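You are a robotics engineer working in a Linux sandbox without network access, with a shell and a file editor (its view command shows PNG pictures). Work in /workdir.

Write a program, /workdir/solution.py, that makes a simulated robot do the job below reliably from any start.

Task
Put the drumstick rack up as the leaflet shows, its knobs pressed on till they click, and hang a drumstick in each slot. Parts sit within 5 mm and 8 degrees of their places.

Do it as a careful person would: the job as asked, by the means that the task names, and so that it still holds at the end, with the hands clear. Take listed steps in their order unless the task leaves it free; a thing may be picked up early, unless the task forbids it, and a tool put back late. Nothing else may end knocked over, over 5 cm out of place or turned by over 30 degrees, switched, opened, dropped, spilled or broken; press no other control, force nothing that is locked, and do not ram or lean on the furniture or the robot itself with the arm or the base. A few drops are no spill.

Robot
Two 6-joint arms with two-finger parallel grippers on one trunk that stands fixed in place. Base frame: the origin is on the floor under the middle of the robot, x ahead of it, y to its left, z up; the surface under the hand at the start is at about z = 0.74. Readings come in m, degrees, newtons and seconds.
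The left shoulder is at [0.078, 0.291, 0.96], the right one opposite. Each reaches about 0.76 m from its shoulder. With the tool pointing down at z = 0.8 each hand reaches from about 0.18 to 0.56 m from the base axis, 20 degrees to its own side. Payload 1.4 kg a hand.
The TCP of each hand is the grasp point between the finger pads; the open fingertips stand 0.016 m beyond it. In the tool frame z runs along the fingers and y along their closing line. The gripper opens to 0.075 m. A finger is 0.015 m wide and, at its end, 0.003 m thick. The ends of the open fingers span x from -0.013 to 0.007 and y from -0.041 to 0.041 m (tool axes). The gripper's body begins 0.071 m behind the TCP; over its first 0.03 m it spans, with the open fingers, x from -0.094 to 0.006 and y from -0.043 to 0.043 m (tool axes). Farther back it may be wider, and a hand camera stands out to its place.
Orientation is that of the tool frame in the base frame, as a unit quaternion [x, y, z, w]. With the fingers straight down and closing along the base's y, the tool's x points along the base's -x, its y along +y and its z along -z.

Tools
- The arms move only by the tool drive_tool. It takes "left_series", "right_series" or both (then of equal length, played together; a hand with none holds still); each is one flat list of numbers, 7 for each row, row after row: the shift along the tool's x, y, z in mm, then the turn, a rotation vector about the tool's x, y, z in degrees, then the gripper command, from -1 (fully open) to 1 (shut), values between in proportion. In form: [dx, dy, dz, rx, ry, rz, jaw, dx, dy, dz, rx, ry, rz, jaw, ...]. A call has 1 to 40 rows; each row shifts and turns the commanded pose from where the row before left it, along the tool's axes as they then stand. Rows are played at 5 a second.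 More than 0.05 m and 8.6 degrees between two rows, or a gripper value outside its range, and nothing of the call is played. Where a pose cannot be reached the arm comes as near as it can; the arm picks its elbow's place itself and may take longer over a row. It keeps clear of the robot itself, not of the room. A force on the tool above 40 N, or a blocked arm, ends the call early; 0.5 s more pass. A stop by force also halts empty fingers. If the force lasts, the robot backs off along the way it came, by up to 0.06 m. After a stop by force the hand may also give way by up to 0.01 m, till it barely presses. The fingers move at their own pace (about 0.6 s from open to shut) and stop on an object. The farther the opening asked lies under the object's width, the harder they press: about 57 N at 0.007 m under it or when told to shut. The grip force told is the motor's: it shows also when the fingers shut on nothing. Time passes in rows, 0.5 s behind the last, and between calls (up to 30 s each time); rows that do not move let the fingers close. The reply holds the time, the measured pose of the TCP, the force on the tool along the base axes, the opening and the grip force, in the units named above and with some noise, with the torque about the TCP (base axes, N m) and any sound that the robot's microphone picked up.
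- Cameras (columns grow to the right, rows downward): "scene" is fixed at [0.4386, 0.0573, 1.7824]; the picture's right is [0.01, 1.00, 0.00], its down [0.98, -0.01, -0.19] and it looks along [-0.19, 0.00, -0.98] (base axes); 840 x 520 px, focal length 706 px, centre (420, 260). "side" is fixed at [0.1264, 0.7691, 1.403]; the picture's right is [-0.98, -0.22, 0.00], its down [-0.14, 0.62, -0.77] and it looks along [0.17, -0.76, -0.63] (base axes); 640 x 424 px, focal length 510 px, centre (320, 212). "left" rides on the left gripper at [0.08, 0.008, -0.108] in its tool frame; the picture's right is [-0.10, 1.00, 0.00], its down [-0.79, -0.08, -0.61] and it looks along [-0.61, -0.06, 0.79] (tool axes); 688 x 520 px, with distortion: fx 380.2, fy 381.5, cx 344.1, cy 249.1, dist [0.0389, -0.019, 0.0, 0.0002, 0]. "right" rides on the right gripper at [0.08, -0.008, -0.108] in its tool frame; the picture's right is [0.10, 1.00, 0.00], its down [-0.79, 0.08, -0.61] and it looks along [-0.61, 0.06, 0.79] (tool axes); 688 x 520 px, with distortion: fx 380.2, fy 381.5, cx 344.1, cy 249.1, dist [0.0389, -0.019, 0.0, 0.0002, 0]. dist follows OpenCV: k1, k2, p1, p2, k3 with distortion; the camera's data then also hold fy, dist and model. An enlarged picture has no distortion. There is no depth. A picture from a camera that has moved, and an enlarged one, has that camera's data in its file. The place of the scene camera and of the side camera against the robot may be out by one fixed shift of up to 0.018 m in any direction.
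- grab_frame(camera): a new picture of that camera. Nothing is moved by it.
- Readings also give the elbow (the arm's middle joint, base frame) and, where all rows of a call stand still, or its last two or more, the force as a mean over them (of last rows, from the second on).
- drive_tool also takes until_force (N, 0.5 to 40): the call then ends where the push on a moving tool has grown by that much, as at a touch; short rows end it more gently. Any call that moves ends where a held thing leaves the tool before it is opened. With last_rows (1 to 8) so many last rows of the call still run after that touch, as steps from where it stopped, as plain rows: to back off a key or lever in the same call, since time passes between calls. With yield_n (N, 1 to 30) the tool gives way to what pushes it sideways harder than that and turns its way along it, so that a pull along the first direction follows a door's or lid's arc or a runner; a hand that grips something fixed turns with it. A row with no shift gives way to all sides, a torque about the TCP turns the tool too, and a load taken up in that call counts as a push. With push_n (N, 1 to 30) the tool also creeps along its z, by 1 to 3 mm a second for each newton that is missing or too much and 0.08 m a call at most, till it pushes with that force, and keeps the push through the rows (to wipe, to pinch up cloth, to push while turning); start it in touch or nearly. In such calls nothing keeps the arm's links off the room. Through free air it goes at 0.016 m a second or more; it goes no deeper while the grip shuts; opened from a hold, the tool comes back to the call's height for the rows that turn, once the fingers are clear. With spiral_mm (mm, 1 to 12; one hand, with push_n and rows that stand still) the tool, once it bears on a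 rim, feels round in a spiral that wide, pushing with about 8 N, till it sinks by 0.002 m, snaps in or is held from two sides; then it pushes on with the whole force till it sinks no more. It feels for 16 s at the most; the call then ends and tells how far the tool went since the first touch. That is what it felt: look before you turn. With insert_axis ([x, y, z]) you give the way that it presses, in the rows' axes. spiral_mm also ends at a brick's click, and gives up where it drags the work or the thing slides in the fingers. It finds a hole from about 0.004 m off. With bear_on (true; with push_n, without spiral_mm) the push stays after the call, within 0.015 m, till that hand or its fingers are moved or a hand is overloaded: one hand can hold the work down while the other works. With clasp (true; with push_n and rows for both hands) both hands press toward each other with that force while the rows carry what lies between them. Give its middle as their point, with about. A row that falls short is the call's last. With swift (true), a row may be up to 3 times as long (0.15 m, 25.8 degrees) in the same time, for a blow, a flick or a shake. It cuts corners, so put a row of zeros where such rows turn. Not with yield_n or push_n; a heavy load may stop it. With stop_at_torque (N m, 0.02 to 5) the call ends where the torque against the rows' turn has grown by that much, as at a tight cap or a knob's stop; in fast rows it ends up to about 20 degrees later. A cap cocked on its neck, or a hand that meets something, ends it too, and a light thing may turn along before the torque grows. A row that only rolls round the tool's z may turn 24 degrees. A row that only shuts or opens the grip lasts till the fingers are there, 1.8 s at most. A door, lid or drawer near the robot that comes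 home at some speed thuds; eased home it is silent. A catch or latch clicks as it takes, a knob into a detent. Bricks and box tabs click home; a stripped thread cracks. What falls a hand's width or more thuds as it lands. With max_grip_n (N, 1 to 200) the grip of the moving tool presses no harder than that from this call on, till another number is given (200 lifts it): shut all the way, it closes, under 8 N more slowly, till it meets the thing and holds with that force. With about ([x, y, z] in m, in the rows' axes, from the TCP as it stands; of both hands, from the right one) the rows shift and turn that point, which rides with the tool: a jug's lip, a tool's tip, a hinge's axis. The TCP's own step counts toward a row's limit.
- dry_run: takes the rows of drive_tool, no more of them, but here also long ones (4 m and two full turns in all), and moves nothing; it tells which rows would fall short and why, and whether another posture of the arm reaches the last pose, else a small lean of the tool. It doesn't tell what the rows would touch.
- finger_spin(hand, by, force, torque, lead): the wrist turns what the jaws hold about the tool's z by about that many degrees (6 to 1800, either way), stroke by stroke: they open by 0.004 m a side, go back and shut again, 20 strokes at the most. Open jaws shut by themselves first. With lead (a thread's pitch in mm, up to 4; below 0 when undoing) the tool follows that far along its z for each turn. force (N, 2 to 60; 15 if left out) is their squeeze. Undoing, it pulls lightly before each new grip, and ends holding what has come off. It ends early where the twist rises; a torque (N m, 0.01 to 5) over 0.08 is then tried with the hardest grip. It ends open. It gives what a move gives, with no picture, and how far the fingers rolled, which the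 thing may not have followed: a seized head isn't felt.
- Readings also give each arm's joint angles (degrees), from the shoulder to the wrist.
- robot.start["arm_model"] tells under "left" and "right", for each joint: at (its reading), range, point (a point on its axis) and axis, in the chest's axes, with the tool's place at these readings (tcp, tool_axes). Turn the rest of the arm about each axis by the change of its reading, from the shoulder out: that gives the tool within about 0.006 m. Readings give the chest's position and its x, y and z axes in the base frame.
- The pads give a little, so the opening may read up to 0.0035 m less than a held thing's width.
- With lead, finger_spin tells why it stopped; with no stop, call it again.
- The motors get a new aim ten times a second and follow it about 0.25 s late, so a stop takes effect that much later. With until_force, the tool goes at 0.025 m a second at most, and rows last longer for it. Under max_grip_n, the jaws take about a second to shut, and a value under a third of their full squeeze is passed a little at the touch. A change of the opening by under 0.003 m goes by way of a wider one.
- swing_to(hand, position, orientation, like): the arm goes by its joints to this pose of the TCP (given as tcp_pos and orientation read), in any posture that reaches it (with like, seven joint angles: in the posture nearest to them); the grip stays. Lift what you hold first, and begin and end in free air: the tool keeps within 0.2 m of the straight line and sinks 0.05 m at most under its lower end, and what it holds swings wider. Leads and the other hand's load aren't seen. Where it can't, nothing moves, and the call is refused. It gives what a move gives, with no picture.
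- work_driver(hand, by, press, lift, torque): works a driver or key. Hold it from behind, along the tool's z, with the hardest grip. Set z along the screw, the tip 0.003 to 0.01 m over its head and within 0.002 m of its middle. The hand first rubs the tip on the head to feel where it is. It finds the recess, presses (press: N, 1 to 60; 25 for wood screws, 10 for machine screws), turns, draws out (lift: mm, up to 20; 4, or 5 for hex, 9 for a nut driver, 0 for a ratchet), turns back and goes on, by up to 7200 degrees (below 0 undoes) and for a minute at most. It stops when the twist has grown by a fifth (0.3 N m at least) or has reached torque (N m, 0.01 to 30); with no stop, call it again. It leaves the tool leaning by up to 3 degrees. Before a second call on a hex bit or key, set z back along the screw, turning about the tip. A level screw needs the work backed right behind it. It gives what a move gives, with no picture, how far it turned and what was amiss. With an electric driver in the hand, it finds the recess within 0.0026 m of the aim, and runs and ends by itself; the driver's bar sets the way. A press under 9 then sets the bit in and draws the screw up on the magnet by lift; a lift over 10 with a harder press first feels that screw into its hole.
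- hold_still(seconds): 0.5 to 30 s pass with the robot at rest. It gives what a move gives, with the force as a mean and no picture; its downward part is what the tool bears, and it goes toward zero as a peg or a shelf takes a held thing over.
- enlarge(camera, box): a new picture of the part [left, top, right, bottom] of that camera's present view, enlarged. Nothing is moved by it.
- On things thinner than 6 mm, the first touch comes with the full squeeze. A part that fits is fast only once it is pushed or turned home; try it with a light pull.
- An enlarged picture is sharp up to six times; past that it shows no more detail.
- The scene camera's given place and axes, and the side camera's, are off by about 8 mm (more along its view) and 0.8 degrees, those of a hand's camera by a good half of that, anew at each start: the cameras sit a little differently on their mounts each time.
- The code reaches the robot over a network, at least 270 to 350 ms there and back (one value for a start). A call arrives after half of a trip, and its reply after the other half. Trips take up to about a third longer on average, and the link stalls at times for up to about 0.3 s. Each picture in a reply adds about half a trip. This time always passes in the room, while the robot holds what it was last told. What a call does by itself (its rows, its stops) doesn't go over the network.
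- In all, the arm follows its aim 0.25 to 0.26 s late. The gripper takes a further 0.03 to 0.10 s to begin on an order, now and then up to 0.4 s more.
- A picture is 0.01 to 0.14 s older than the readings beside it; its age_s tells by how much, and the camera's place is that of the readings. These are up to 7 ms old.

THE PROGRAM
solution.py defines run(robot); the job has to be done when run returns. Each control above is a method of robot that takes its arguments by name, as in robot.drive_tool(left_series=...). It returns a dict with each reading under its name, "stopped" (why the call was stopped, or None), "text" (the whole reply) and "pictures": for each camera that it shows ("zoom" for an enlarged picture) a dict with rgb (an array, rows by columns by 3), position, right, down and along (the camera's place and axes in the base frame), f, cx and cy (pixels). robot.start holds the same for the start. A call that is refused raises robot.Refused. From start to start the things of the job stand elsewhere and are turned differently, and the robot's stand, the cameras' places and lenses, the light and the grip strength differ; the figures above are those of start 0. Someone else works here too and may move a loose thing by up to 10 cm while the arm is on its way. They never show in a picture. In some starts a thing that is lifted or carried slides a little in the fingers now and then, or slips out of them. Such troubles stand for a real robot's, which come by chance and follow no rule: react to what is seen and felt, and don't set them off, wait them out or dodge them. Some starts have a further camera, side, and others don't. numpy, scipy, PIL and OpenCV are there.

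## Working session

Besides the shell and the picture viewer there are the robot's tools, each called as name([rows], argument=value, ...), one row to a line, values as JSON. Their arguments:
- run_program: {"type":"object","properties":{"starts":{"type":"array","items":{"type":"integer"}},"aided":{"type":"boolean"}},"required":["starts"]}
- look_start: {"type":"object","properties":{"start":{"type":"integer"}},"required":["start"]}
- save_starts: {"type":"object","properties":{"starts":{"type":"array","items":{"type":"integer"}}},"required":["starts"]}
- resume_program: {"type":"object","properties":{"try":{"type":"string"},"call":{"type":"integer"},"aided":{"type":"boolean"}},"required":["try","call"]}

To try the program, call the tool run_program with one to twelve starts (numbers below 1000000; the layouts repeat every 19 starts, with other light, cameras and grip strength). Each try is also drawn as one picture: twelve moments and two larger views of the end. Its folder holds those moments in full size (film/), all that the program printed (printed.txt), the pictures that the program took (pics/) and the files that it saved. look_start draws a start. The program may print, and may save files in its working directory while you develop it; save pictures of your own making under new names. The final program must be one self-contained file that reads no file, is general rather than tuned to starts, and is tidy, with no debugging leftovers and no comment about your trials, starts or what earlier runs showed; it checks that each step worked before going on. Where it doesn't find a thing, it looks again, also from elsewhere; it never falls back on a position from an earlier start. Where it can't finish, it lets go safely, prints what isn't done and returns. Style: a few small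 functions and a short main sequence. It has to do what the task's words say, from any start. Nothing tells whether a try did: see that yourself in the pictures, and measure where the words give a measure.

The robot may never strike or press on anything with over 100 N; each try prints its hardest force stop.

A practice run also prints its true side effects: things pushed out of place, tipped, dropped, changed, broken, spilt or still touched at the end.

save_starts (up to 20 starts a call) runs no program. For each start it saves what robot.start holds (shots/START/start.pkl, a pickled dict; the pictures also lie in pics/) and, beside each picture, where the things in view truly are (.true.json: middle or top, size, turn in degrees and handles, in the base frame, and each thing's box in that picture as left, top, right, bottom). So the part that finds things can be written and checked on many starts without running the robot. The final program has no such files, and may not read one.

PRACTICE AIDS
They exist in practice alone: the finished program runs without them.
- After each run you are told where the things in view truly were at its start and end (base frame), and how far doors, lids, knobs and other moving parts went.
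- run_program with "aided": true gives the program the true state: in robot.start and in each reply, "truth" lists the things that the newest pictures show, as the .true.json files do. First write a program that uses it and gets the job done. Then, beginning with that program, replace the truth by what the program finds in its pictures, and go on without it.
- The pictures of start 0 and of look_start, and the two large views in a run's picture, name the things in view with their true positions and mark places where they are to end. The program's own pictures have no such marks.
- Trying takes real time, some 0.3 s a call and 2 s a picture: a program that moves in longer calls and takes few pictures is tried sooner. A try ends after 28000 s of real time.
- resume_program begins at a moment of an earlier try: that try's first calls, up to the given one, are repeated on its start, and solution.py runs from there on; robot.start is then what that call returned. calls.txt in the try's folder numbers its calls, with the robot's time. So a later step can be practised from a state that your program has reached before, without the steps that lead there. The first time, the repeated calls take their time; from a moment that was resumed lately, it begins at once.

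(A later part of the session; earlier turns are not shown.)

```bash
cd /workdir; cat src/00* src/1* src/2* src/3*
```

```text
"""Put up the drumstick rack: posts, slotted bar, knobs, then a drumstick in each slot.

The arms' readings are only roughly true, so every step is guided by the cameras: outline
models of the parts are fitted to the edges in the pictures, and each fit also refines a model
of the arms' errors. Lengths are in mm and angles in degrees; a twist is [shift, turn].
"""
import collections
import contextlib
import copy
import functools
import itertools

import cv2
import numpy as np
from scipy.spatial import cKDTree
from scipy.spatial.transform import Rotation

X, Y, Z = np.eye(3)
inv, norm = np.linalg.inv, np.linalg.norm


# ---------------------------------------------------------------- geometry

def unit(v):
    return v / (norm(v, axis=-1, keepdims=True) + 1e-12)


def shift(v):
    pose = np.eye(4)
    pose[:3, 3] = v
    return pose


def turn(v):
    pose = np.eye(4)
    pose[:3, :3] = cv2.Rodrigues(np.radians(np.array(v, float)))[0]
    return pose


def frame(origin, z, y):
    """The pose at origin with this z axis, its y axis as near to y as can be."""
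    pose, x = shift(origin), unit(np.cross(y, z))
    pose[:3, :3] = np.c_[x, np.cross(unit(z), x), unit(z)]
    return pose


def apply(pose, points):
    return np.asarray(points) @ pose[:3, :3].T + pose[:3, 3]


def nudged(pose, twist):
    """The pose shifted, and turned about its own origin, along the base axes."""
    out = turn(twist[3:]) @ pose
    out[:3, 3] = pose[:3, 3] + twist[:3]
    return out


def twist_between(start, end):
    spin = Rotation.from_matrix(end[:3, :3] @ start[:3, :3].T).as_rotvec(degrees=True)
    return np.r_[end[:3, 3] - start[:3, 3], spin]


def angle(a, b):
    return np.degrees(np.arccos(np.clip(unit(a) @ unit(b), -1, 1)))


def heading(v):
    return np.degrees(np.arctan2(v[1], v[0]))


def twist_slopes(axes, origin):
    """Shifts along the axes and turns about them at origin, as twists about the base's origin."""
    return np.block([[axes, np.radians(np.cross(origin, axes.T).T)], [0 * axes, axes]])


def tool_pose(position, yaw=0, pitch=0, roll=0):
    """Fingers straight down, then raised by pitch toward the heading yaw."""
    return shift(position) @ turn(Z * yaw) @ turn(Y * (180 - pitch)) @ turn(Z * roll)


# ---------------------------------------------------------------- kinematics

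SIDE = {"left": -1, "right": 1}
JOINT_LOW = np.array([-148, -88, 22, -88, 15, -118])
JOINT_HIGH = np.array([173, 118, 175, 88, 165, 118])
LINK_MASSES = (0, 1.3, 1.0, 0.5, 0.4, 0.7)
LINK_CENTRES = ((0, 0, 0), (0, 0, 130), (120, 0, 55), (60, 0, 30), (0, 0, 0), (75, 0, 0))


def link_poses(hand, q):
    """Turret, upper arm, forearm, wrist, hand, flange and tool."""
    s = SIDE[hand]
    steps = [shift([60, -300 * s, 960]) @ turn(Z * s * q[0]), shift(X * 20) @ turn(Y * q[1]),
             shift(Z * 264) @ turn(Y * (q[2] - 90)), shift([245, 0, 60]) @ turn(Y * q[3]),
             shift(X * 74) @ turn(Z * s * (90 - q[4])), turn(X * s * q[5]),
             shift([166.3, 0, -44]) @ turn(Y * 90)]
    return list(itertools.accumulate(steps, np.matmul))


def joints_for(hand, tool):
    """Joint angles for a tool pose; beyond the arm's reach they leave the joints' range."""
    s = SIDE[hand]
    wrist = apply(tool, [-44, 0, -166.3]) - [60, -300 * s, 960]
    local = turn(-Z * heading(wrist)) @ tool
    dip, swing = np.arctan2(-local[2, 2], local[0, 2]), np.arcsin(np.clip(local[1, 2], -1, 1))
    rest = turn(-Z * np.degrees(swing)) @ turn(-Y * np.degrees(dip)) @ local
    out, up = norm(wrist[:2]) - 20 - 74 * np.cos(dip), wrist[2] + 74 * np.sin(dip)
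    upper, fore, crank = 264, np.hypot(245, 60), np.arctan2(60, 245)
    bend = np.arccos(np.clip((out ** 2 + up ** 2 - upper ** 2 - fore ** 2) / (2 * upper * fore), -1, 1))
    lean = np.arctan2(out, up) - np.arctan2(fore * np.sin(bend), upper + fore * np.cos(bend))
    q = [lean, bend + crank, dip - lean - bend - crank + np.pi / 2, np.pi / 2 - s * swing,
         s * np.arctan2(rest[2, 1], rest[1, 1])]
    return np.r_[s * heading(wrist), np.degrees(q)]


def joint_room(q):
    return min((q - JOINT_LOW).min(), (JOINT_HIGH - q).min())


def joint_axes(hand, links):
    s = SIDE[hand]
    return np.array([link[:3, :3] @ axis for link, axis in zip(links, (s * Z, Y, Y, Y, -s * Z, s * X))])


def gravity_torques(hand, q):
    links = link_poses(hand, q)[:6]
    centres = np.array([apply(link, centre) for link, centre in zip(links, LINK_CENTRES)])
    levers = centres - np.array(links)[:, None, :3, 3]
    return -9.81e-3 * np.triu(np.cross(joint_axes(hand, links)[:, None], levers)[..., 2]) @ LINK_MASSES


# ---------------------------------------------------------------- shapes

class Solid:
    """A closed surface over a stack of counter-clockwise rings; slack is its outline's doubt."""

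    def __init__(self, rings, colour, slack=0.3, hides=True):
        self.a = np.array(rings, float)
        self.b = np.roll(self.a, -1, axis=1)
        self.colour, self.slack, self.hides = colour, slack, hides
        self.quads = np.stack([self.a[:-1], self.b[:-1], self.b[1:], self.a[1:]], axis=2)
        self.normals = np.cross(self.b[1:] - self.a[:-1], self.a[1:] - self.b[:-1])

    def cloud(self):
        """Points on the surface, for judging clearances; sparse on the robot's bulky parts."""
        gap = 3.5 if self.colour else 16
        rings = np.vstack([np.linspace(a, b, int(np.abs(b - a).max() / gap) + 2) for a, b in itertools.pairwise(self.a)])
        lines = [*zip(rings.reshape(-1, 3), np.roll(rings, 1, axis=1).reshape(-1, 3))]
        if self.hides:
            lines += [(corner, cap.mean(0)) for cap in self.a[[0, -1]] for corner in cap]
        points = np.vstack([np.linspace(a, b, int(norm(b - a) / gap) + 2) for a, b in lines])
        return points[np.unique((points / gap).round(), axis=0, return_index=True)[1]]

    def facing(self, eye):
        """Which faces an eye sees: the lower cap, each band of quads, the upper cap."""
        sides = ((eye - self.a[:-1]) * self.normals).sum(-1) > 0
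        return np.vstack([eye[2] < self.a[0, :, 2], sides, eye[2] > self.a[-1, :, 2]]).astype(int)

    def outline(self, eye):
        """The silhouette's segments, running counter-clockwise as the eye sees them."""
        front = self.facing(eye)
        sense = np.r_[np.diff(front, axis=0).ravel(), (np.roll(front, 1, axis=1) - front)[1:-1].ravel()]
        segments = np.stack([np.vstack([*self.a, *self.a[:-1]]), np.vstack([*self.b, *self.a[1:]])], axis=1)
        return np.concatenate([segments[sense > 0], segments[sense < 0, ::-1]])


def refined(rows, step=14):
    """The rows of a profile with more put between, at most step apart in the first column."""
    rows = np.array(rows, float)
    parts = [np.linspace(a, b, int((b[0] - a[0]) // step) + 1, endpoint=False) for a, b in zip(rows, rows[1:])]
    return np.vstack(parts + [rows[-1:]])


def lathe(profile, colour, centre=(0, 0), sides=28, **options):
    """A turned solid from rows (z, radius) or (z, radius along x, radius along y)."""
    t = np.linspace(0, 2 * np.pi, sides, endpoint=False)
    return Solid([np.c_[centre[0] + row[1] * np.cos(t), centre[1] + row[-1] * np.sin(t), row[0] + 0 * t]
                  for row in refined(profile)], colour, **options)


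def prism(corners, low, high, colour, **options):
    return Solid([[(x, y, z) for x, y in corners] for z in (low, high)], colour, **options)


def block(rows, colour=None, **options):
    """A solid from rectangular sections (z, x from, x to, y from, y to)."""
    return Solid([[(a, c, z), (b, c, z), (b, d, z), (a, d, z)] for z, a, b, c, d in refined(rows)],
                 colour, **options)


def rounded_rectangle(half_x, half_y, radius):
    corners = enumerate([(1, 1), (-1, 1), (-1, -1), (1, -1)])
    return [(sx * (half_x - radius) + radius * np.cos(t), sy * (half_y - radius) + radius * np.sin(t))
            for k, (sx, sy) in corners for t in np.linspace(k, k + 1, 5) * np.pi / 2]


BOARD_TOP = 754
POST_Y = (150, -150)
SLOT_Y = (-106, -53, 0, 53, 106)
SOCKET_FLOOR, SOCKET_TOP = 4, 34
POST_SHOULDER, POST_LENGTH = 140, 160
BAR_THICK, KNOB_HEIGHT = 9, 20


def bar_corners():
    notch = [(-23.8, 13), (-16.7, 8.95), (9, 8.95), (9, -8.95), (-16.7, -8.95), (-23.8, -13)]
    slots = [(x, y + slot) for slot in SLOT_Y[::-1] for x, y in notch]
    return [(-23.8, -167.7), (23.8, -167.7), (23.8, 167.7), (-23.8, 167.7)] + slots


# The board's origin is on its top, a drumstick's in its knuckle, other parts' on their underside.
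SHAPES = {
    "board": [prism(rounded_rectangle(149.6, 439.4, 1), -14, -1.8, "yellow", slack=1.0, hides=False)],
    "tray": [prism(rounded_rectangle(140.2, 115.2, 14.5), 12.7, 12.8, "steel", slack=1.5, hides=False)],
    "pan": [prism(rounded_rectangle(60, 172.2, 12), 14.9, 15, "steel", slack=1.0, hides=False)]
    + [lathe([(3.6, 11.7), (SOCKET_TOP, 11.7)], "steel", (0, y)) for y in POST_Y]
    + [lathe([(32.5, 6.2), (32.6, 6.2)], "bore", (0, y), slack=0.6, hides=False) for y in POST_Y],
    "post": [lathe([(0, 5), (1, 6), (POST_SHOULDER, 6), (POST_SHOULDER, 4), (157.5, 4), (POST_LENGTH, 2.5)],
                   "chrome")],
    "bar": [prism(bar_corners(), 0, BAR_THICK, "red")],
    "knob": [lathe([(0, 11), (16, 11), (KNOB_HEIGHT, 7)], "black")],
    "drumstick": [lathe([(-116.7, 3.3, 4), (-115.5, 7.9, 9.5), (-112.5, 12, 14.5), (-107.5, 15, 18),
                         (-94.5, 18.4, 22.2), (-80.5, 19, 22.8), (-59, 15.8, 19), (-36, 8.8, 10.5),
                         (-24.5, 5.7, 6.8), (-18.5, 5.3, 6.3), (-8, 5.5, 6.5), (-6.5, 7.5, 7.5), (-4, 12, 12),
                         (4, 11.8, 11.8), (7.5, 9.3, 9.3), (9, 7, 7), (9.5, 5, 5)], "skin", slack=0.5)],
    "post holder": [block([(z - 3, 0, 16, -11, 11), (z + 3, 0, 16, -11, 11)], "yellow") for z in (15, 125)],
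    "bar holder": [block([(-8, -31, 31, y - 4, y + 4), (6, -31, 31, y - 4, y + 4)], "yellow") for y in (-80, 80)],
    "pedestal": [prism([(-80, -433), (162.5, -433), (162.5, 433), (-80, 433)], 795, 857, "black", slack=2, hides=False)]
    + [block([(795, -80, 162, y, y + 144), (857, -80, 162, y, y + 144)]) for y in range(-432, 432, 144)],
    "upper arm": [block([(-35, -36, 36, -45, 45), (300, -36, 36, -45, 45)])],
    "forearm": [block([(25, a, a + 70, -42, 42), (95, a, a + 70, -42, 42)]) for a in range(0, 280, 70)],
    "wrist": [block([(-32, -32, 40, -38, 38), (30, -32, 106, -38, 38), (92, 0, 106, -32, 32)])],
    "palm": [block([(-87, -94, 7, -43, 43), (-63, -94, 7, -43, 43)]),
             lathe([(-200, 31), (-87, 31)], None, (-44, 0), sides=10),
             block([(-124, -15, 75, -15, 15), (-114, -15, 75, -15, 15)]),
             block([(-133, 73, 103, -21, 21), (-103, 73, 103, -21, 21)])],
}
FINGER = [(-64, -93, 7.5, 2.5, 23.6), (-54.2, -93, 7.5, 2.5, 24), (-44, -66.5, 7.3, 2.5, 20.15),
          (-31, -48.5, 7.1, 2.4, 14.9), (-11.6, -30.5, 6.9, 0.9, 7.05), (15, -7, 6.5, 0, 2.6), (16, -4, 4.7, 0, 1.6)]


class Body:
    """Something placed relative to a parent: a part, a piece of the robot or a camera."""

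    def __init__(self, kind, state=np.eye(4), parent=None):
        self.kind, self.state, self.parent, self.solids = kind, state, parent, SHAPES.get(kind, [])

    @property
    def pose(self):
        return self.parent.pose @ self.state if self.parent else self.state

    def step(self, start, twist):
        self.state = nudged(start, twist)

    def slopes(self):
        return twist_slopes(self.parent.pose[:3, :3] if self.parent else np.eye(3), self.point())

    def point(self, x=0, y=0, z=0):
        return apply(self.pose, [x, y, z])

    @property
    def axis(self):
        return self.pose[:3, 2]

    def middle(self):
        return self.cloud().mean(0)

    def cloud(self):
        return apply(self.pose, np.vstack([solid.cloud for solid in self.solids]))


@functools.cache
def gripper_solids(opening):
    half = opening / 2
    return [block([(z, a, b, half + c, half + d) for z, a, b, c, d in FINGER], "black"),
            block([(z, a, b, -half - d, -half - c) for z, a, b, c, d in FINGER], "black"), *SHAPES["palm"]]


# ---------------------------------------------------------------- pictures

def ramp(value, low, high):
    return np.clip((value - low) / (high - low), 0, 1)


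def likeness(rgb, colour):
    """From 0 to 1, how much these pixels look like the named material."""
    r, g, b = np.moveaxis(rgb, -1, 0)
    total = r + g + b + 15
    red, yellow = (r - g) / total, (g - b) / total
    if colour == "yellow":
        return ramp(yellow, 0.12, 0.19) * ramp(red, 0.25, 0.18)
    if colour == "red":
        return ramp(red - yellow, 0.10, 0.20)
    if colour == "skin":
        return ramp(red + yellow, 0.06, 0.10) * ramp(yellow, 0.19, 0.15) * ramp(red - yellow, 0.25, 0.18) * ramp(total, 110, 170)
    if colour == "black":
        return ramp(total, 330, 240) * ramp(np.abs(r - b), 45, 25)
    return np.maximum(ramp(yellow, 0.24, 0.14) * ramp(red, 0.14, 0.08), 0.3 * (colour == "chrome"))


def sample(image, pixels):
    """Interpolated values at an array of pixel places."""
    places = np.float32(pixels).reshape(len(pixels), -1, 2)
    values = cv2.remap(image, places, None, cv2.INTER_LINEAR, borderMode=cv2.BORDER_REPLICATE)
    return values.reshape(pixels.shape[:-1] + image.shape[2:])


def told_pose(picture):
    return frame(np.array(picture["position"]) * 1000, np.array(picture["along"]), np.array(picture["down"]))


class View:
    """An undistorted picture with its camera and the depths that are expected in it."""

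    def __init__(self, picture, camera):
        self.camera, self.f = camera, picture["f"]
        self.centre = np.array([picture["cx"], picture["cy"]]) - 0.5
        rgb = np.ascontiguousarray(picture["rgb"])
        self.size = np.array(rgb.shape[1::-1])
        if "dist" in picture:
            lens, ideal = (np.array([[self.f, 0, self.centre[0]], [0, fy, self.centre[1]], [0, 0, 1]])
                           for fy in (picture["fy"], self.f))
            maps = cv2.initUndistortRectifyMap(lens, np.array(picture["dist"], float), None, ideal,
                                               rgb.shape[1::-1], cv2.CV_32FC1)
            rgb = cv2.remap(rgb, *maps, cv2.INTER_CUBIC, borderMode=cv2.BORDER_REPLICATE)
        self.rgb = cv2.GaussianBlur(np.float32(rgb), (0, 0), 0.7)
        self.depths = self.backdrop = np.full(rgb.shape[:2], 1e5, np.float32)

    def project(self, points):
        local = apply(inv(self.camera.pose), points)
        return self.centre + self.f * local[..., :2] / np.maximum(local[..., 2:], 1), local[..., 2]

    def rays(self, pixels):
        flat = (np.asarray(pixels) - self.centre) / self.f
        return np.concatenate([flat, np.ones_like(flat[..., :1])], -1) @ self.camera.pose[:3, :3].T

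    def on_plane(self, pixels, height):
        eye, rays = self.camera.point(), self.rays(pixels)
        return eye + rays * (height - eye[2]) / np.minimum(rays[..., 2:], -1e-3)

    def holds(self, pixels, border=5):
        return ((pixels > border) & (pixels < self.size - 1 - border)).all(-1)

    def shade(self, bodies):
        """Draws a rough depth picture of the bodies, from far to near."""
        faces = []
        for body in bodies:
            eye = apply(inv(body.pose), self.camera.point())
            for solid in (s for s in body.solids if s.hides):
                front = solid.facing(eye) > 0
                for group in (solid.quads[front[1:-1]], solid.a[[0, -1]][front[[0, -1], 0]]):
                    pixels, depth = self.project(apply(body.pose, group))
                    ahead = (depth > 25).all(1) & ((pixels.max(1) > 0) & (pixels.min(1) < self.size)).all(1)
                    faces += zip(depth[ahead].mean(1), np.int32(pixels[ahead].round()))
        image = np.full_like(self.backdrop, 1e5)
        for depth, corners in sorted(faces, key=lambda face: -face[0]):
            cv2.fillPoly(image, [corners], float(depth))
        self.depths = np.minimum(image, self.backdrop)

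    def frozen(self, screens):
        """A copy that keeps the camera, and what stands in its way, as they are now."""
        view = copy.copy(self)
        view.shade(screens)
        view.backdrop, view.camera = cv2.erode(view.depths, np.ones((7, 7))), Body("camera", self.camera.pose)
        return view

    def contour(self, body, solid, step=5):
        """A solid's visible silhouette: points in space and in the picture, outward normals, depths."""
        ends = apply(body.pose, solid.outline(apply(inv(body.pose), self.camera.point())))
        far = np.maximum(norm(ends - self.camera.point(), axis=2).mean(1), 50)
        across = norm(np.cross(ends[:, 1] - ends[:, 0], unit(ends.mean(1) - self.camera.point())), axis=1)
        run = np.r_[0, np.cumsum(across * self.f / far + 1e-6)]
        step = max(step, run[-1] / 600)
        place = np.interp(np.arange(step / 2, run[-1], step), run, np.arange(len(run)))
        start, end = ends[place.astype(int)].transpose(1, 0, 2)
        points = start + (end - start) * (place % 1)[:, None]
        pixels, depth = self.project(points)
        normals = unit(self.project(points + 0.1 * unit(end - start))[0] - pixels)[:, ::-1] * [-1, 1]
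        column, row = np.int32(np.clip(pixels + 3 * normals + 0.5, 0, self.size - 1)).T
        keep = self.holds(pixels) & (depth > 25) & (self.depths[row, column] > depth - 8)
        return points[keep], pixels[keep], normals[keep], depth[keep]

    def edges(self, pixels, normals, colour, reach):
        """At each pixel along the normals: just where an edge of that material lies, and how clear it is."""
        steps = np.arange(-reach - 3, reach + 4)
        line = pixels[:, None] + steps[:, None] * normals[:, None]
        sideways = 1.5 * normals[:, None, ::-1] * [1, -1]
        profile = sum(sample(self.rgb, line + k * sideways) for k in (-1, 0, 1)) / 3
        change = (profile[:, 2:] - profile[:, :-2])[:, 1:-1]
        grey = change.mean(-1)
        strength = np.sqrt(grey ** 2 + 2 * ((change - grey[..., None]) ** 2).sum(-1))
        like = likeness(profile, colour)
        clear = strength / (strength + 30) * like[:, :-4] * (1 - 0.6 * like[:, 4:]) * (strength > 4)
        if colour in ("black", "bore"):
            clear *= grey > 0
        before, here, after = strength[:, :-2], strength[:, 1:-1], strength[:, 2:]
        fine = 0.5 * (after - before) / np.maximum(2 * here - before - after, 1e-3)
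        return steps[3:-3] + np.clip(fine, -0.5, 0.5), clear[:, 1:-1] * (here >= before) * (here > after)


class Outline:
    """A solid's visible outline, and the edges across it as far out as the state's doubt reaches."""

    def __init__(self, view, body, solid, slopes, doubt):
        points, pixels, normals, depth = view.contour(body, solid)
        self.body, self.count = body, len(points)
        if self.count:
            local = np.c_[normals * view.f, -((pixels - view.centre) * normals).sum(1)] / depth[:, None]
            gradients = local @ view.camera.pose[:3, :3].T
            self.rows = np.c_[gradients, np.radians(np.cross(points, gradients))] @ slopes
            self.sigma = np.hypot(0.5, solid.slack * view.f / depth)
            self.spread = np.sqrt(abs((self.rows @ doubt * self.rows).sum(1).mean()))
            self.reach = int(min(4 * self.spread, 150) + 2 * self.sigma.mean() + 3)
            self.places, self.clear = view.edges(pixels, normals, solid.colour, self.reach)

    def support(self, shifts, blur):
        """How well the edges bear out each of many shifts of the outline's points."""
        width = np.hypot(self.sigma.mean() + 0.3, blur * self.spread)
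        kernel = np.exp(-0.5 * (np.arange(-int(3 * width), int(3 * width) + 1)[None] / width) ** 2)
        soft = np.minimum(cv2.filter2D(self.clear, -1, kernel), cv2.dilate(self.clear, np.uint8(kernel > 0.13)))
        soft[:, [0, -1]] = 0
        columns = np.clip(np.int32(shifts + self.reach + 0.5), 0, 2 * self.reach)
        return soft.ravel()[columns + soft.shape[1] * np.arange(self.count)].sum(1) / (self.count + 24)

    def pull(self, width):
        """The information on the state, the pull on it, and how well each point lies on an edge."""
        variance = self.sigma ** 2 + 0.8 + width ** 2
        best = np.arange(self.count), np.argmax(self.clear * np.exp(-0.5 * self.places ** 2 / variance[:, None]), axis=1)
        offsets, clear = self.places[best], self.clear[best]
        hits = ramp(clear, 0.04, 0.17) * ramp(np.abs(offsets) / (self.sigma + 0.4), 2, 1)
        trust = clear * ramp(hits.mean() + width / 4, 0.1, 0.5) / (1 + offsets ** 2 / variance) ** 2
        weights = trust / self.sigma ** 2 / (0.8 + trust.sum() / 12)
        return self.rows.T @ (self.rows * weights[:, None]), self.rows.T @ (weights * offsets), hits


def likeliest_change(outlines, doubt):
    """The change of state within the doubt that best lays the outlines on edges, bred from random ones."""
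    values, vectors = np.linalg.eigh(doubt)
    root, random = vectors * np.sqrt(np.maximum(values, 0)), np.random.default_rng(0)
    effects, axes = np.linalg.eigh(root.T @ sum(o.rows.T @ o.rows / o.count for o in outlines) @ root)
    basis = root @ axes[:, effects > 0.1][:, -12:]
    rows, best = [np.float32(outline.rows @ basis).T for outline in outlines], np.zeros((1, basis.shape[1]))
    noise = random.normal(0, 1.2, (1800, basis.shape[1]))
    for scale in 0.65 ** np.arange(8):
        trials = np.float32(np.vstack([best, random.choice(best, len(noise)) + noise]))
        support = sum(outline.support(trials @ slopes, 0.15 * scale) for outline, slopes in zip(outlines, rows))
        best = trials[np.argsort((trials ** 2).sum(1) - 800 * support)[:20]]
        noise = random.normal(0, 1.2, (600, basis.shape[1]))
        noise *= np.where(random.random(noise.shape) < 0.15, 1, 0.65 * scale * random.random((600, 1)))
    return basis @ best[0]


class Belief:
    """A joint Gaussian estimate of the states of some bodies, refined by pictures."""

    def __init__(self):
        self.part, self.covariance, self.hits = {}, np.zeros((0, 0)), {}

    def track(self, body, doubt):
        """Begins anew with a body whose state has this spread."""
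        if body not in self.part:
            self.part[body] = slice(len(self.covariance), len(self.covariance) + len(doubt))
            self.covariance = np.pad(self.covariance, (0, len(doubt)))
        self.fade(body, 0, doubt)

    def fade(self, body, keep, doubt):
        """Keeps a share of what is known of a body's state; the rest reverts to the doubt."""
        part = self.part[body]
        self.covariance[:, part] *= keep
        self.covariance.T[:, part] *= keep
        self.covariance[part, part] += np.diag((1 - keep ** 2) * np.square(doubt))

    def slopes(self, body):
        rows = self.slopes(body.parent) if body.parent else np.zeros((6, len(self.covariance)))
        if body in self.part:
            rows[:, self.part[body]] = body.slopes()
        return rows

    def outlines(self, views, bodies, doubt):
        slopes = {body: self.slopes(body) for body in bodies + [view.camera for view in views]}
        outlines = (Outline(view, body, solid, slopes[body] - slopes[view.camera], doubt)
                    for view in views for body in bodies for solid in body.solids if solid.colour)
        return [outline for outline in outlines if outline.count]

    def move(self, states, change):
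        for body, part in self.part.items():
            body.step(states[body], change[part])
        return change

    def fit(self, views, bodies, least=0):
        """Lays the bodies' outlines on the edges by a search and an iterated Kalman update.

        Nothing is changed if they then match less than the least share.
        """
        states, prior = {body: body.state for body in self.part}, self.covariance
        moved, gain = np.zeros(len(prior)), np.eye(len(prior))
        self.hits.update(dict.fromkeys(bodies, ()))
        for doubt in (prior, prior / 2, prior / 16):
            outlines = self.outlines(views, bodies, doubt)
            if not any(outline.spread > 1.2 for outline in outlines):
                break
            moved = self.move(states, moved + likeliest_change(outlines, doubt))
        for width in (1.5, 0.5, 0):
            if not (outlines := outlines and self.outlines(views, bodies, 0 * prior)):
                break
            information, pull, hits = zip(*(outline.pull(width) for outline in outlines))
            gain = inv(np.eye(len(prior)) + sum(information) @ prior)
            moved = self.move(states, prior @ gain @ (sum(pull) + sum(information) @ moved))
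            for body in bodies:
                self.hits[body] = [hit for outline, found in zip(outlines, hits) if outline.body is body for hit in found]
        if self.match(*bodies) >= least:
            self.covariance = (prior @ gain + gain.T @ prior) / 2
        elif moved.any():
            self.move(states, 0 * moved)

    def match(self, *bodies, benefit=0):
        """The share of the bodies' outline on edges in their last fit; benefit if little of it showed."""
        hits = [hit for body in bodies for hit in self.hits.get(body, ())]
        return float((sum(hits) + 6 * benefit) / (len(hits) + 6))

    def between(self, body, other, point):
        """The covariance of a point of a body, relative to another body."""
        slopes = inv(twist_slopes(np.eye(3), point))[:3] @ (self.slopes(body) - self.slopes(other))
        return slopes @ self.covariance @ slopes.T


def align(views, bodies, doubt, mover=None, benefit=0):
    """Fits by moving only the mover, or else the first body; tells how well the bodies match."""
    belief = Belief()
    belief.track(mover or bodies[0], doubt)
    belief.fit(views, bodies)
    return belief.match(*bodies, benefit=benefit)


def edge_field(image):
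    """Edge directions as doubled angles, weighted by a saturating edge strength."""
    dx, dy = (cv2.Sobel(image, cv2.CV_32F, k, 1 - k).reshape(*image.shape[:2], -1) for k in (1, 0))
    power = (dx * dx + dy * dy).mean(-1, keepdims=True)
    return np.dstack([(dx * dx - dy * dy).mean(-1), (2 * dx * dy).mean(-1)]) / (power + 30 ** 2)


def stencil(body, scale):
    """What edge_field and the colour map show around a body seen from above, as a kernel."""
    half = int(norm(body.cloud()[:, :2], axis=1).max() / scale) + 6
    mask = np.zeros((8 * half + 4,) * 2, np.uint8)
    for faces in (body.solids[0].quads.reshape(-1, 4, 3), body.solids[0].a[:1]):
        for face in np.int32(4 * (apply(body.pose, faces)[..., :2] / scale + half) + 2):
            cv2.fillPoly(mask, [face], 255)
    mask = cv2.GaussianBlur(cv2.resize(np.float32(mask), None, fx=0.25, fy=0.25, interpolation=cv2.INTER_AREA),
                            (0, 0), 0.6)
    edges = edge_field(mask / 15)
    inside = mask / 255
    around = cv2.dilate(inside, np.ones((7, 7))) - inside
    return np.dstack([edges / norm(edges, axis=2).sum(), 0.5 * inside / inside.sum() - 0.25 * around / around.sum()])


def plan_view(view, grid, colour):
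    """Edges and the material's likeness on a level grid of points, and where these are in view."""
    pixels, depth = view.project(grid)
    seen = view.holds(pixels) & (depth > 30) & (sample(cv2.erode(view.depths, np.ones((5, 5))), pixels) > depth + 10)
    blur = 0.4 * norm(grid[0, 1] - grid[0, 0]) * view.f / max(np.median(depth), 200)
    flat = sample(cv2.GaussianBlur(view.rgb, (0, 0), blur), pixels)
    return np.dstack([edge_field(flat), likeness(flat, colour) - 0.4, seen]) * seen[..., None]


def spot(views, kind, rest, yaws, area, taken):
    """Likely poses, best first, of a thing that rests as given, in the area and off taken points."""
    scale, middle = np.clip(np.ptp(Body(kind).cloud()) / 80, 2.5, 6), Z * Body(kind, rest).middle()
    xs, ys = (np.arange(low, high, scale) for low, high in zip(*area))
    grid = np.dstack([*np.meshgrid(xs, ys), np.zeros((len(ys), len(xs)))]) + middle
    free = taken.query(grid[..., :2], distance_upper_bound=7)[0] > 7
    total = sum(plan_view(view, grid, SHAPES[kind][0].colour) for view in views)
    field = np.float32(total[..., :3] / (total[..., 3:] + 0.2) * free[..., None])
    best, best_yaw = np.full(free.shape, -1, np.float32), np.zeros(free.shape)
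    for yaw in yaws:
        kernel = stencil(Body(kind, turn(Z * yaw) @ rest), scale)
        score = sum(cv2.filter2D(field[..., k], -1, kernel[..., k], borderType=cv2.BORDER_CONSTANT) for k in range(3))
        best_yaw[score > best] = yaw
        best = np.maximum(best, score)
    peaks = map(tuple, np.argwhere((best == cv2.dilate(best, np.ones((int(18 / scale) * 2 + 1,) * 2))) & (best > 0.25)))
    return [shift(grid[peak] - middle) @ turn(Z * best_yaw[peak]) @ rest
            for peak in sorted(peaks, key=lambda peak: -best[peak])]

cat: 'src/00*': No such file or directory
```

```bash
cd /workdir; cat src/40* src/50*
```

```text
# ---------------------------------------------------------------- arms

class Setback(Exception):
    """A step did not go as planned."""


# An arm's errors: joint offsets, joint give per N m, base twist, tool twist, joint backlash.
BACKLASH = [0.06, 0.06, 0.06, 0.15, 0.15, 0.15]
ARM_DOUBT = ([0.8, 0.8, 0.8, 3, 3, 3] + [0, 0.08, 0.12, 0.4, 0.6, 0] + [9, 4, 4, 0.4, 0.6, 0.3]
             + [0.6, 0.6, 0.6, 0.3, 0.3, 0.3] + BACKLASH)
ARM_USUAL = np.r_[np.zeros(6), 0, 0.05, 0.1, 0.5, 0.8, 0, np.zeros(18)]
FULL_OPENING = 75


class Arm(Body):
    """As a body an arm is its gripper; its state is the errors between readings and truth."""

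    def __init__(self, hand, start):
        super().__init__("gripper", ARM_USUAL)
        self.hand, self.jaw, self.load, self.grasp, self.trail = hand, FULL_OPENING, None, None, []
        self.links = [Body(kind) for kind in ("upper arm", "forearm", "wrist")]
        self.read(start)
        self.told_mount = inv(self.reading) @ told_pose(start["pictures"][hand])
        self.camera, self.grip = Body(hand, self.told_mount, self), Body("grip", parent=self)

    def read(self, reply):
        reading = shift(np.array(reply[self.hand + "_tcp_pos"]) * 1000)
        reading[:3, :3] = Rotation.from_quat(reply[self.hand + "_orientation"]).as_matrix()
        self.opening = reply[self.hand + "_opening"] * 1000
        self.force = np.array(reply.get(self.hand + "_mean force", reply[self.hand + "_wrist_force"]))
        self.solids = gripper_solids(round(self.opening))
        self.stand(reading)

    def stand(self, reading):
        self.reading, self.q = reading, joints_for(self.hand, reading)
        self.step(self.state, 0)

    def step(self, start, change):
        self.state = start + change
        shoulder = shift([60, -300 * SIDE[self.hand], 920])
        self.base, self.tip = nudged(shoulder, self.state[12:18]) @ inv(shoulder), nudged(np.eye(4), self.state[18:24])
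        self.chain = self.true_links(self.q)
        for link, pose in zip(self.links, self.chain[1:]):
            link.state = pose

    @property
    def pose(self):
        return self.chain[-1]

    def joint_errors(self, q):
        return self.state[:6] + self.state[6:12] * gravity_torques(self.hand, q) + self.state[24:]

    def true_links(self, q):
        *links, tool = (self.base @ link for link in link_poses(self.hand, q + self.joint_errors(q)))
        return links + [tool @ self.tip]

    def joints(self, tool):
        """The joint readings at which the tool truly has this pose; None if out of reach."""
        true = joints_for(self.hand, inv(self.base) @ tool @ inv(self.tip))
        if joint_room(true - self.state[:6]) < -3:
            return None
        q = true - self.joint_errors(true - self.state[:6])
        return q if joint_room(q) > 0 else None

    def looking(self, target, distance, yaw, pitch, roll=0, aside=0):
        """The tool's pose with the target in the part of the picture that the fingers leave free."""
        return tool_pose(target, yaw, pitch, roll) @ shift(distance * unit(np.r_[0.4, aside, -1]) - self.camera.state[:3, 3])

    def slopes(self):
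        axes = joint_axes(self.hand, self.chain)
        joints = np.c_[np.radians(np.cross(np.array(self.chain)[:6, :3, 3], axes)), axes].T
        return np.c_[joints, joints * gravity_torques(self.hand, self.q),
                     twist_slopes(np.eye(3), self.chain[0][:3, 3] - 40 * Z),
                     twist_slopes(self.pose[:3, :3], self.point()), joints]

    def rows(self, readings, pace):
        """Rows of drive_tool that lead through these readings; pace 1 is the fastest."""
        rows = []
        for start, end in itertools.pairwise([self.reading, *readings]):
            twist = twist_between(start, end)
            count = int(max(norm(twist[:3]) / 45, norm(twist[3:]) / 8) / pace) + 1
            poses = [nudged(start, twist * k / count) for k in range(count + 1)]
            rows += [twist_between(np.eye(4), inv(a) @ b) for a, b in itertools.pairwise(poses)]
        return rows


# ---------------------------------------------------------------- the robot and what it knows

SCENE_DOUBT = (9, 9, 15, 0.5, 0.5, 0.5)


class Cell:
    """The robot, with its estimate of its arms and of the things that it has found."""

    def __init__(self, robot):
        self.robot, self.belief, self.things, self.fixtures = robot, Belief(), [], []
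        self.sounds, self.misses, self.fitted = [], [], set()
        self.left, self.right = self.arms = [Arm(hand, robot.start) for hand in SIDE]
        self.scene = Body("scene", told_pose(robot.start["pictures"]["scene"]))
        self.wide = {camera: View(robot.start["pictures"][camera.kind], camera)
                     for camera in (self.scene, self.left.camera, self.right.camera)}
        self.level, self.pedestal = Body("level", shift(Z * BOARD_TOP)), Body("pedestal")
        self.belief.track(self.level, [0, 0, 8, 0, 0, 0])
        self.belief.track(self.scene, SCENE_DOUBT)
        for arm in self.arms:
            self.belief.track(arm, ARM_DOUBT)
            for scale in (1.5, 1):
                self.wide[arm.camera].shade([arm])
                align([self.wide[arm.camera]], [arm], scale * np.array([4, 4, 4, 0.2, 0.2, 0.2]), arm.camera)

    def all(self, kind):
        return [thing for thing in self.things if thing.kind == kind]

    def loose(self, kind):
        return [thing for thing in self.all(kind) if thing.parent is self.level]

    @property
    def board(self):
        return self.all("board")[0]

    @property
    def pan(self):
        return self.all("pan")[0]

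    @property
    def rack(self):
        return [self.pan] + [thing for thing in self.things if thing.parent is self.pan]

    @property
    def loads(self):
        return [arm.load for arm in self.arms if arm.load]

    def other(self, arm):
        return self.right if arm is self.left else self.left

    @property
    def limbs(self):
        return [self.pedestal, *self.arms, *self.left.links, *self.right.links]

    def put(self, thing, parent, doubt, pose=None):
        """Notes that a thing now goes with that parent."""
        pose = thing.pose if pose is None else pose
        thing.parent, thing.state = parent, inv(parent.pose) @ pose
        self.belief.track(thing, doubt)

    def lay(self, thing):
        """Notes that a thing lies loose, about where it is thought to be."""
        self.put(thing, self.level, LYING_DOUBT[thing.kind])

    def missed(self, thing):
        """The grasps that have failed where this thing lies."""
        return [grasp for place, grasp in self.misses if norm(place - thing.middle()) < 15]

    def picture(self, camera, points=None):
        """A new view from a camera, enlarged about the points if they are given."""
        if points is None:
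            picture = self.robot.grab_frame(camera=camera.kind)["pictures"][camera.kind]
        else:
            full, pixels = self.wide[camera].size, self.wide[camera].project(points)[0]
            size = full * np.clip(((np.ptp(pixels, axis=0) + 50) / full).max(), 0.2, 0.95)
            corner = np.clip((pixels.min(0) + pixels.max(0) - size) / 2, 0, full - size)
            box = np.int32([*corner, *(corner + size)]).tolist()
            picture = self.robot.enlarge(camera=camera.kind, box=box)["pictures"]["zoom"]
        if camera.parent:
            camera.parent.stand(told_pose(picture) @ inv(camera.parent.told_mount))
        return View(picture, camera)

    def study(self, *views):
        """Refines the estimate by fresh views: the large things place the cameras, then the rest follow."""
        large = [thing for thing in self.things if thing.kind in LANDMARKS and thing not in self.loads]
        for groups in ([large + [self.pedestal]], [[thing] for thing in self.things if thing not in large]):
            for view in views:
                view.shade(self.limbs + self.things)
            for group in groups:
                self.belief.fit(views, group, least=0.3 if len(group) > 1 or group[0] in self.loads else 0.42)

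    def drive(self, arm, rows, **options):
        """Plays the rows; a stop that was not asked for, or the load's loss, is a setback."""
        before = arm.q
        for first in range(0, len(rows), 40):
            series = [round(float(v), 3) for row in rows[first:first + 40]
                      for v in (*row, 1 - 2 * arm.jaw / FULL_OPENING)]
            reply = self.robot.drive_tool(**{arm.hand + "_series": series}, **options)
            self.sounds += [sound for sound in ("snap", "click") if sound in str(reply.get("heard"))]
            if reply["stopped"]:
                break
        for each in self.arms:
            each.read(reply)
        keep = np.r_[np.ones(24), np.full(6, np.exp(-norm(arm.q - before) / 40))]
        self.belief.fade(arm, keep, ARM_DOUBT)
        arm.step(keep * arm.state, 0)
        if arm.load and (arm.opening < 3 or "left the tool" in str(reply["stopped"])):
            arm.opening = 0
            raise Setback(f"the {arm.load.kind} slipped out of the fingers")
        if reply["stopped"] and not {"until_force", "push_n"} & set(options):
            raise Setback(reply["stopped"])
        return reply


# ---------------------------------------------------------------- moving

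STILL = [np.zeros(6)]
LEVERS = np.array([8, 8, 7, 4.5, 4, 4])
SAFE_GAP = 15
PEDESTAL = (-80, -433, 0), (162.5, 433, 857)


def box_gap(points, low, high):
    beyond = np.maximum(low - points, points - high)
    return norm(np.maximum(beyond, 0), axis=1) + np.minimum(beyond.max(1), 0)


def segment_gap(points, start, end):
    share = np.clip((points - start) @ (end - start) / norm(end - start) ** 2, 0, 1)
    return norm(points - start - share[:, None] * (end - start), axis=1)


def cloud_tree(bodies):
    return cKDTree(np.vstack([np.zeros(3)] + [body.cloud() for body in bodies]))


class Room:
    """Judges how clear an arm would be of the things, the leaflet, the table and the robot.

    With alone, the other arm is taken to be parked.
    """

    def __init__(self, cell, arm, ignore=(), alone=False):
        other = cell.other(arm)
        self.arm, self.to_board = arm, inv(cell.board.pose)
        self.things = cloud_tree(t for t in cell.things + cell.fixtures if t not in (cell.board, arm.load, *ignore))
        if alone:
            other = copy.copy(other)
            other.links = [Body(link.kind) for link in other.links]
            other.stand(parked(other))
        self.other = cloud_tree([other, *other.links])
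        self.link_clouds = [Body(link.kind).cloud() for link in arm.links[1:]]
        self.carry(arm.opening, arm.load and apply(inv(arm.pose), arm.load.cloud()))

    def carry(self, opening, load=None):
        sight = np.outer(np.linspace(0.15, 1, 12), self.arm.told_mount[:3, 3])
        clouds = [solid.cloud for solid in gripper_solids(round(opening))] + [sight]
        self.fine, self.palm = np.vstack(clouds[:2] + ([] if load is None else [load])), np.vstack(clouds[2:])
        return self

    def gap(self, q):
        if q is None:
            return -np.inf
        turret, _, forearm, wrist, _, _, tool = self.arm.true_links(q)
        hand = apply(tool, np.vstack([self.fine, self.palm]))
        points = np.vstack([hand, *map(apply, (forearm, wrist), self.link_clouds)])
        x, _, z = (local := apply(self.to_board, points)).T
        gaps = np.min([self.things.query(points, distance_upper_bound=40)[0],
                       box_gap(local, (-150, -440, -99), (150, 440, 0)), z + 14,
                       0.866 * (150 - x) + 0.5 * (z + 8), 300 - x, 670 - z, 740 - np.abs(points[:, 1]),
                       box_gap(points, *PEDESTAL)], axis=0)
        read_palm = apply(link_poses(self.arm.hand, q)[-1], SHAPES["palm"][0].cloud)
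        return min(gaps[:len(self.fine)].min(), gaps[len(self.fine):].min() - 4, box_gap(read_palm, *PEDESTAL).min() - 22,
                   self.other.query(points[::2], distance_upper_bound=70)[0].min() - 25,
                   segment_gap(hand, turret[:3, 3], forearm[:3, 3]).min() - 60,
                   segment_gap(hand, turret[:3, 3], turret[:3, 3] - 130 * Z).min() - 65, hand[:, 0].min() - 40)

    def gap_at(self, tool):
        return self.gap(self.arm.joints(tool))


def joint_steps(start, end, step):
    return np.linspace(start, end, int(norm((end - start) * LEVERS) / step) + 2)[1:]


def route(room, tool, attempts=600):
    """Joint postures that lead to a pose by clear ways, found by growing a tree from each end; or None."""
    start, goal = room.arm.q, room.arm.joints(tool)
    if goal is None:
        return None
    random, margin = np.random.default_rng(len(room.arm.trail)), min(SAFE_GAP, room.gap(start) - 2, room.gap(goal) - 2)

    def clear(a, b):
        return all(room.gap(q) > min(SAFE_GAP, margin + 0.1 * norm((q - [start, goal]) * LEVERS, axis=1).min() - 1)
                   for q in random.permutation(joint_steps(a, b, 14)))

    def shortened(path):
        onward = next(k for k in range(len(path) - 1, 0, -1) if k == 1 or clear(path[0], path[k]))
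        return path[:1] + (shortened(path[onward:]) if onward < len(path) - 1 else path[-1:])

    trees, via, trail = ([[start]], [[goal]]), (start + goal) / 2, room.arm.trail[-30:]
    for attempt in range(attempts):
        if room.gap(via) > margin:
            paths = [min(tree, key=lambda path: norm((path[-1] - via) * LEVERS)) for tree in trees]
            reached = [clear(path[-1], via) for path in paths]
            if all(reached):
                return shortened(paths[0] + [via] + paths[1][::-1])
            for tree, path in itertools.compress(zip(trees, paths), reached):
                tree.append(path + [via])
        via = start + random.random() * (goal - start) + random.normal([0, -12, -4, 0, 0, 0], min(5 + attempt / 4, 30))
        via = trail.pop() if trail and attempt > 40 else np.clip(via, JOINT_LOW + 3, JOINT_HIGH - 3)
    return None


def travel(cell, arm, tool):
    """Takes the tool to a pose on a way that is clear."""
    if not (path := route(Room(cell, arm), tool)):
        raise Setback("no clear way for the arm")
    arm.trail += path
    steps = [q for a, b in itertools.pairwise(path) for q in joint_steps(a, b, 22 if arm.load else 30)]
    cell.drive(arm, arm.rows([link_poses(arm.hand, q)[-1] for q in steps], 1) + STILL)


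def approach(cell, arm, tools):
    """Travels to the first of some poses, after the other arm has made room for all of them."""
    room, alone, other = Room(cell, arm), Room(cell, arm, alone=True), cell.other(arm)
    if any(room.gap_at(t) < min(2 * SAFE_GAP, alone.gap_at(t) - 3) for t in tools) or not route(room, tools[0], 150):
        travel(cell, other, parked(other))
    travel(cell, arm, tools[0])


def glide(cell, arm, tool, pace=0.3, wait=1, **options):
    """Moves the tool straight to a pose nearby."""
    q = arm.joints(tool)
    reading = arm.reading @ inv(arm.pose) @ tool if q is None else link_poses(arm.hand, q)[-1]
    return cell.drive(arm, arm.rows([reading], pace) + STILL * wait, **options)


def settle(cell, arm, tool, within, points=((0, 0, 0),)):
    """Feels its way to a pose till these points of the tool are where they should be."""
    for tries in range(7):
        miss = apply(arm.pose, points) - apply(tool, points)
        if norm(miss * (1, 1, 0.6), axis=1).max() < within:
            break
        if tries > 2 and norm(miss, axis=1).max() > 2 + within:
            raise Setback("something is in the hand's way")
        glide(cell, arm, tool, pace=0.1, wait=2, until_force=14)


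def set_jaw(cell, arm, opening, **options):
    if opening != arm.jaw or options:
        arm.jaw = opening
        cell.drive(arm, STILL * 2, **options)


def parked(arm):
    """A pose aside, from which the hand's camera overlooks its end of the board."""
    return tool_pose([280, -430 * SIDE[arm.hand], 1030], 35 * SIDE[arm.hand], 18)
```

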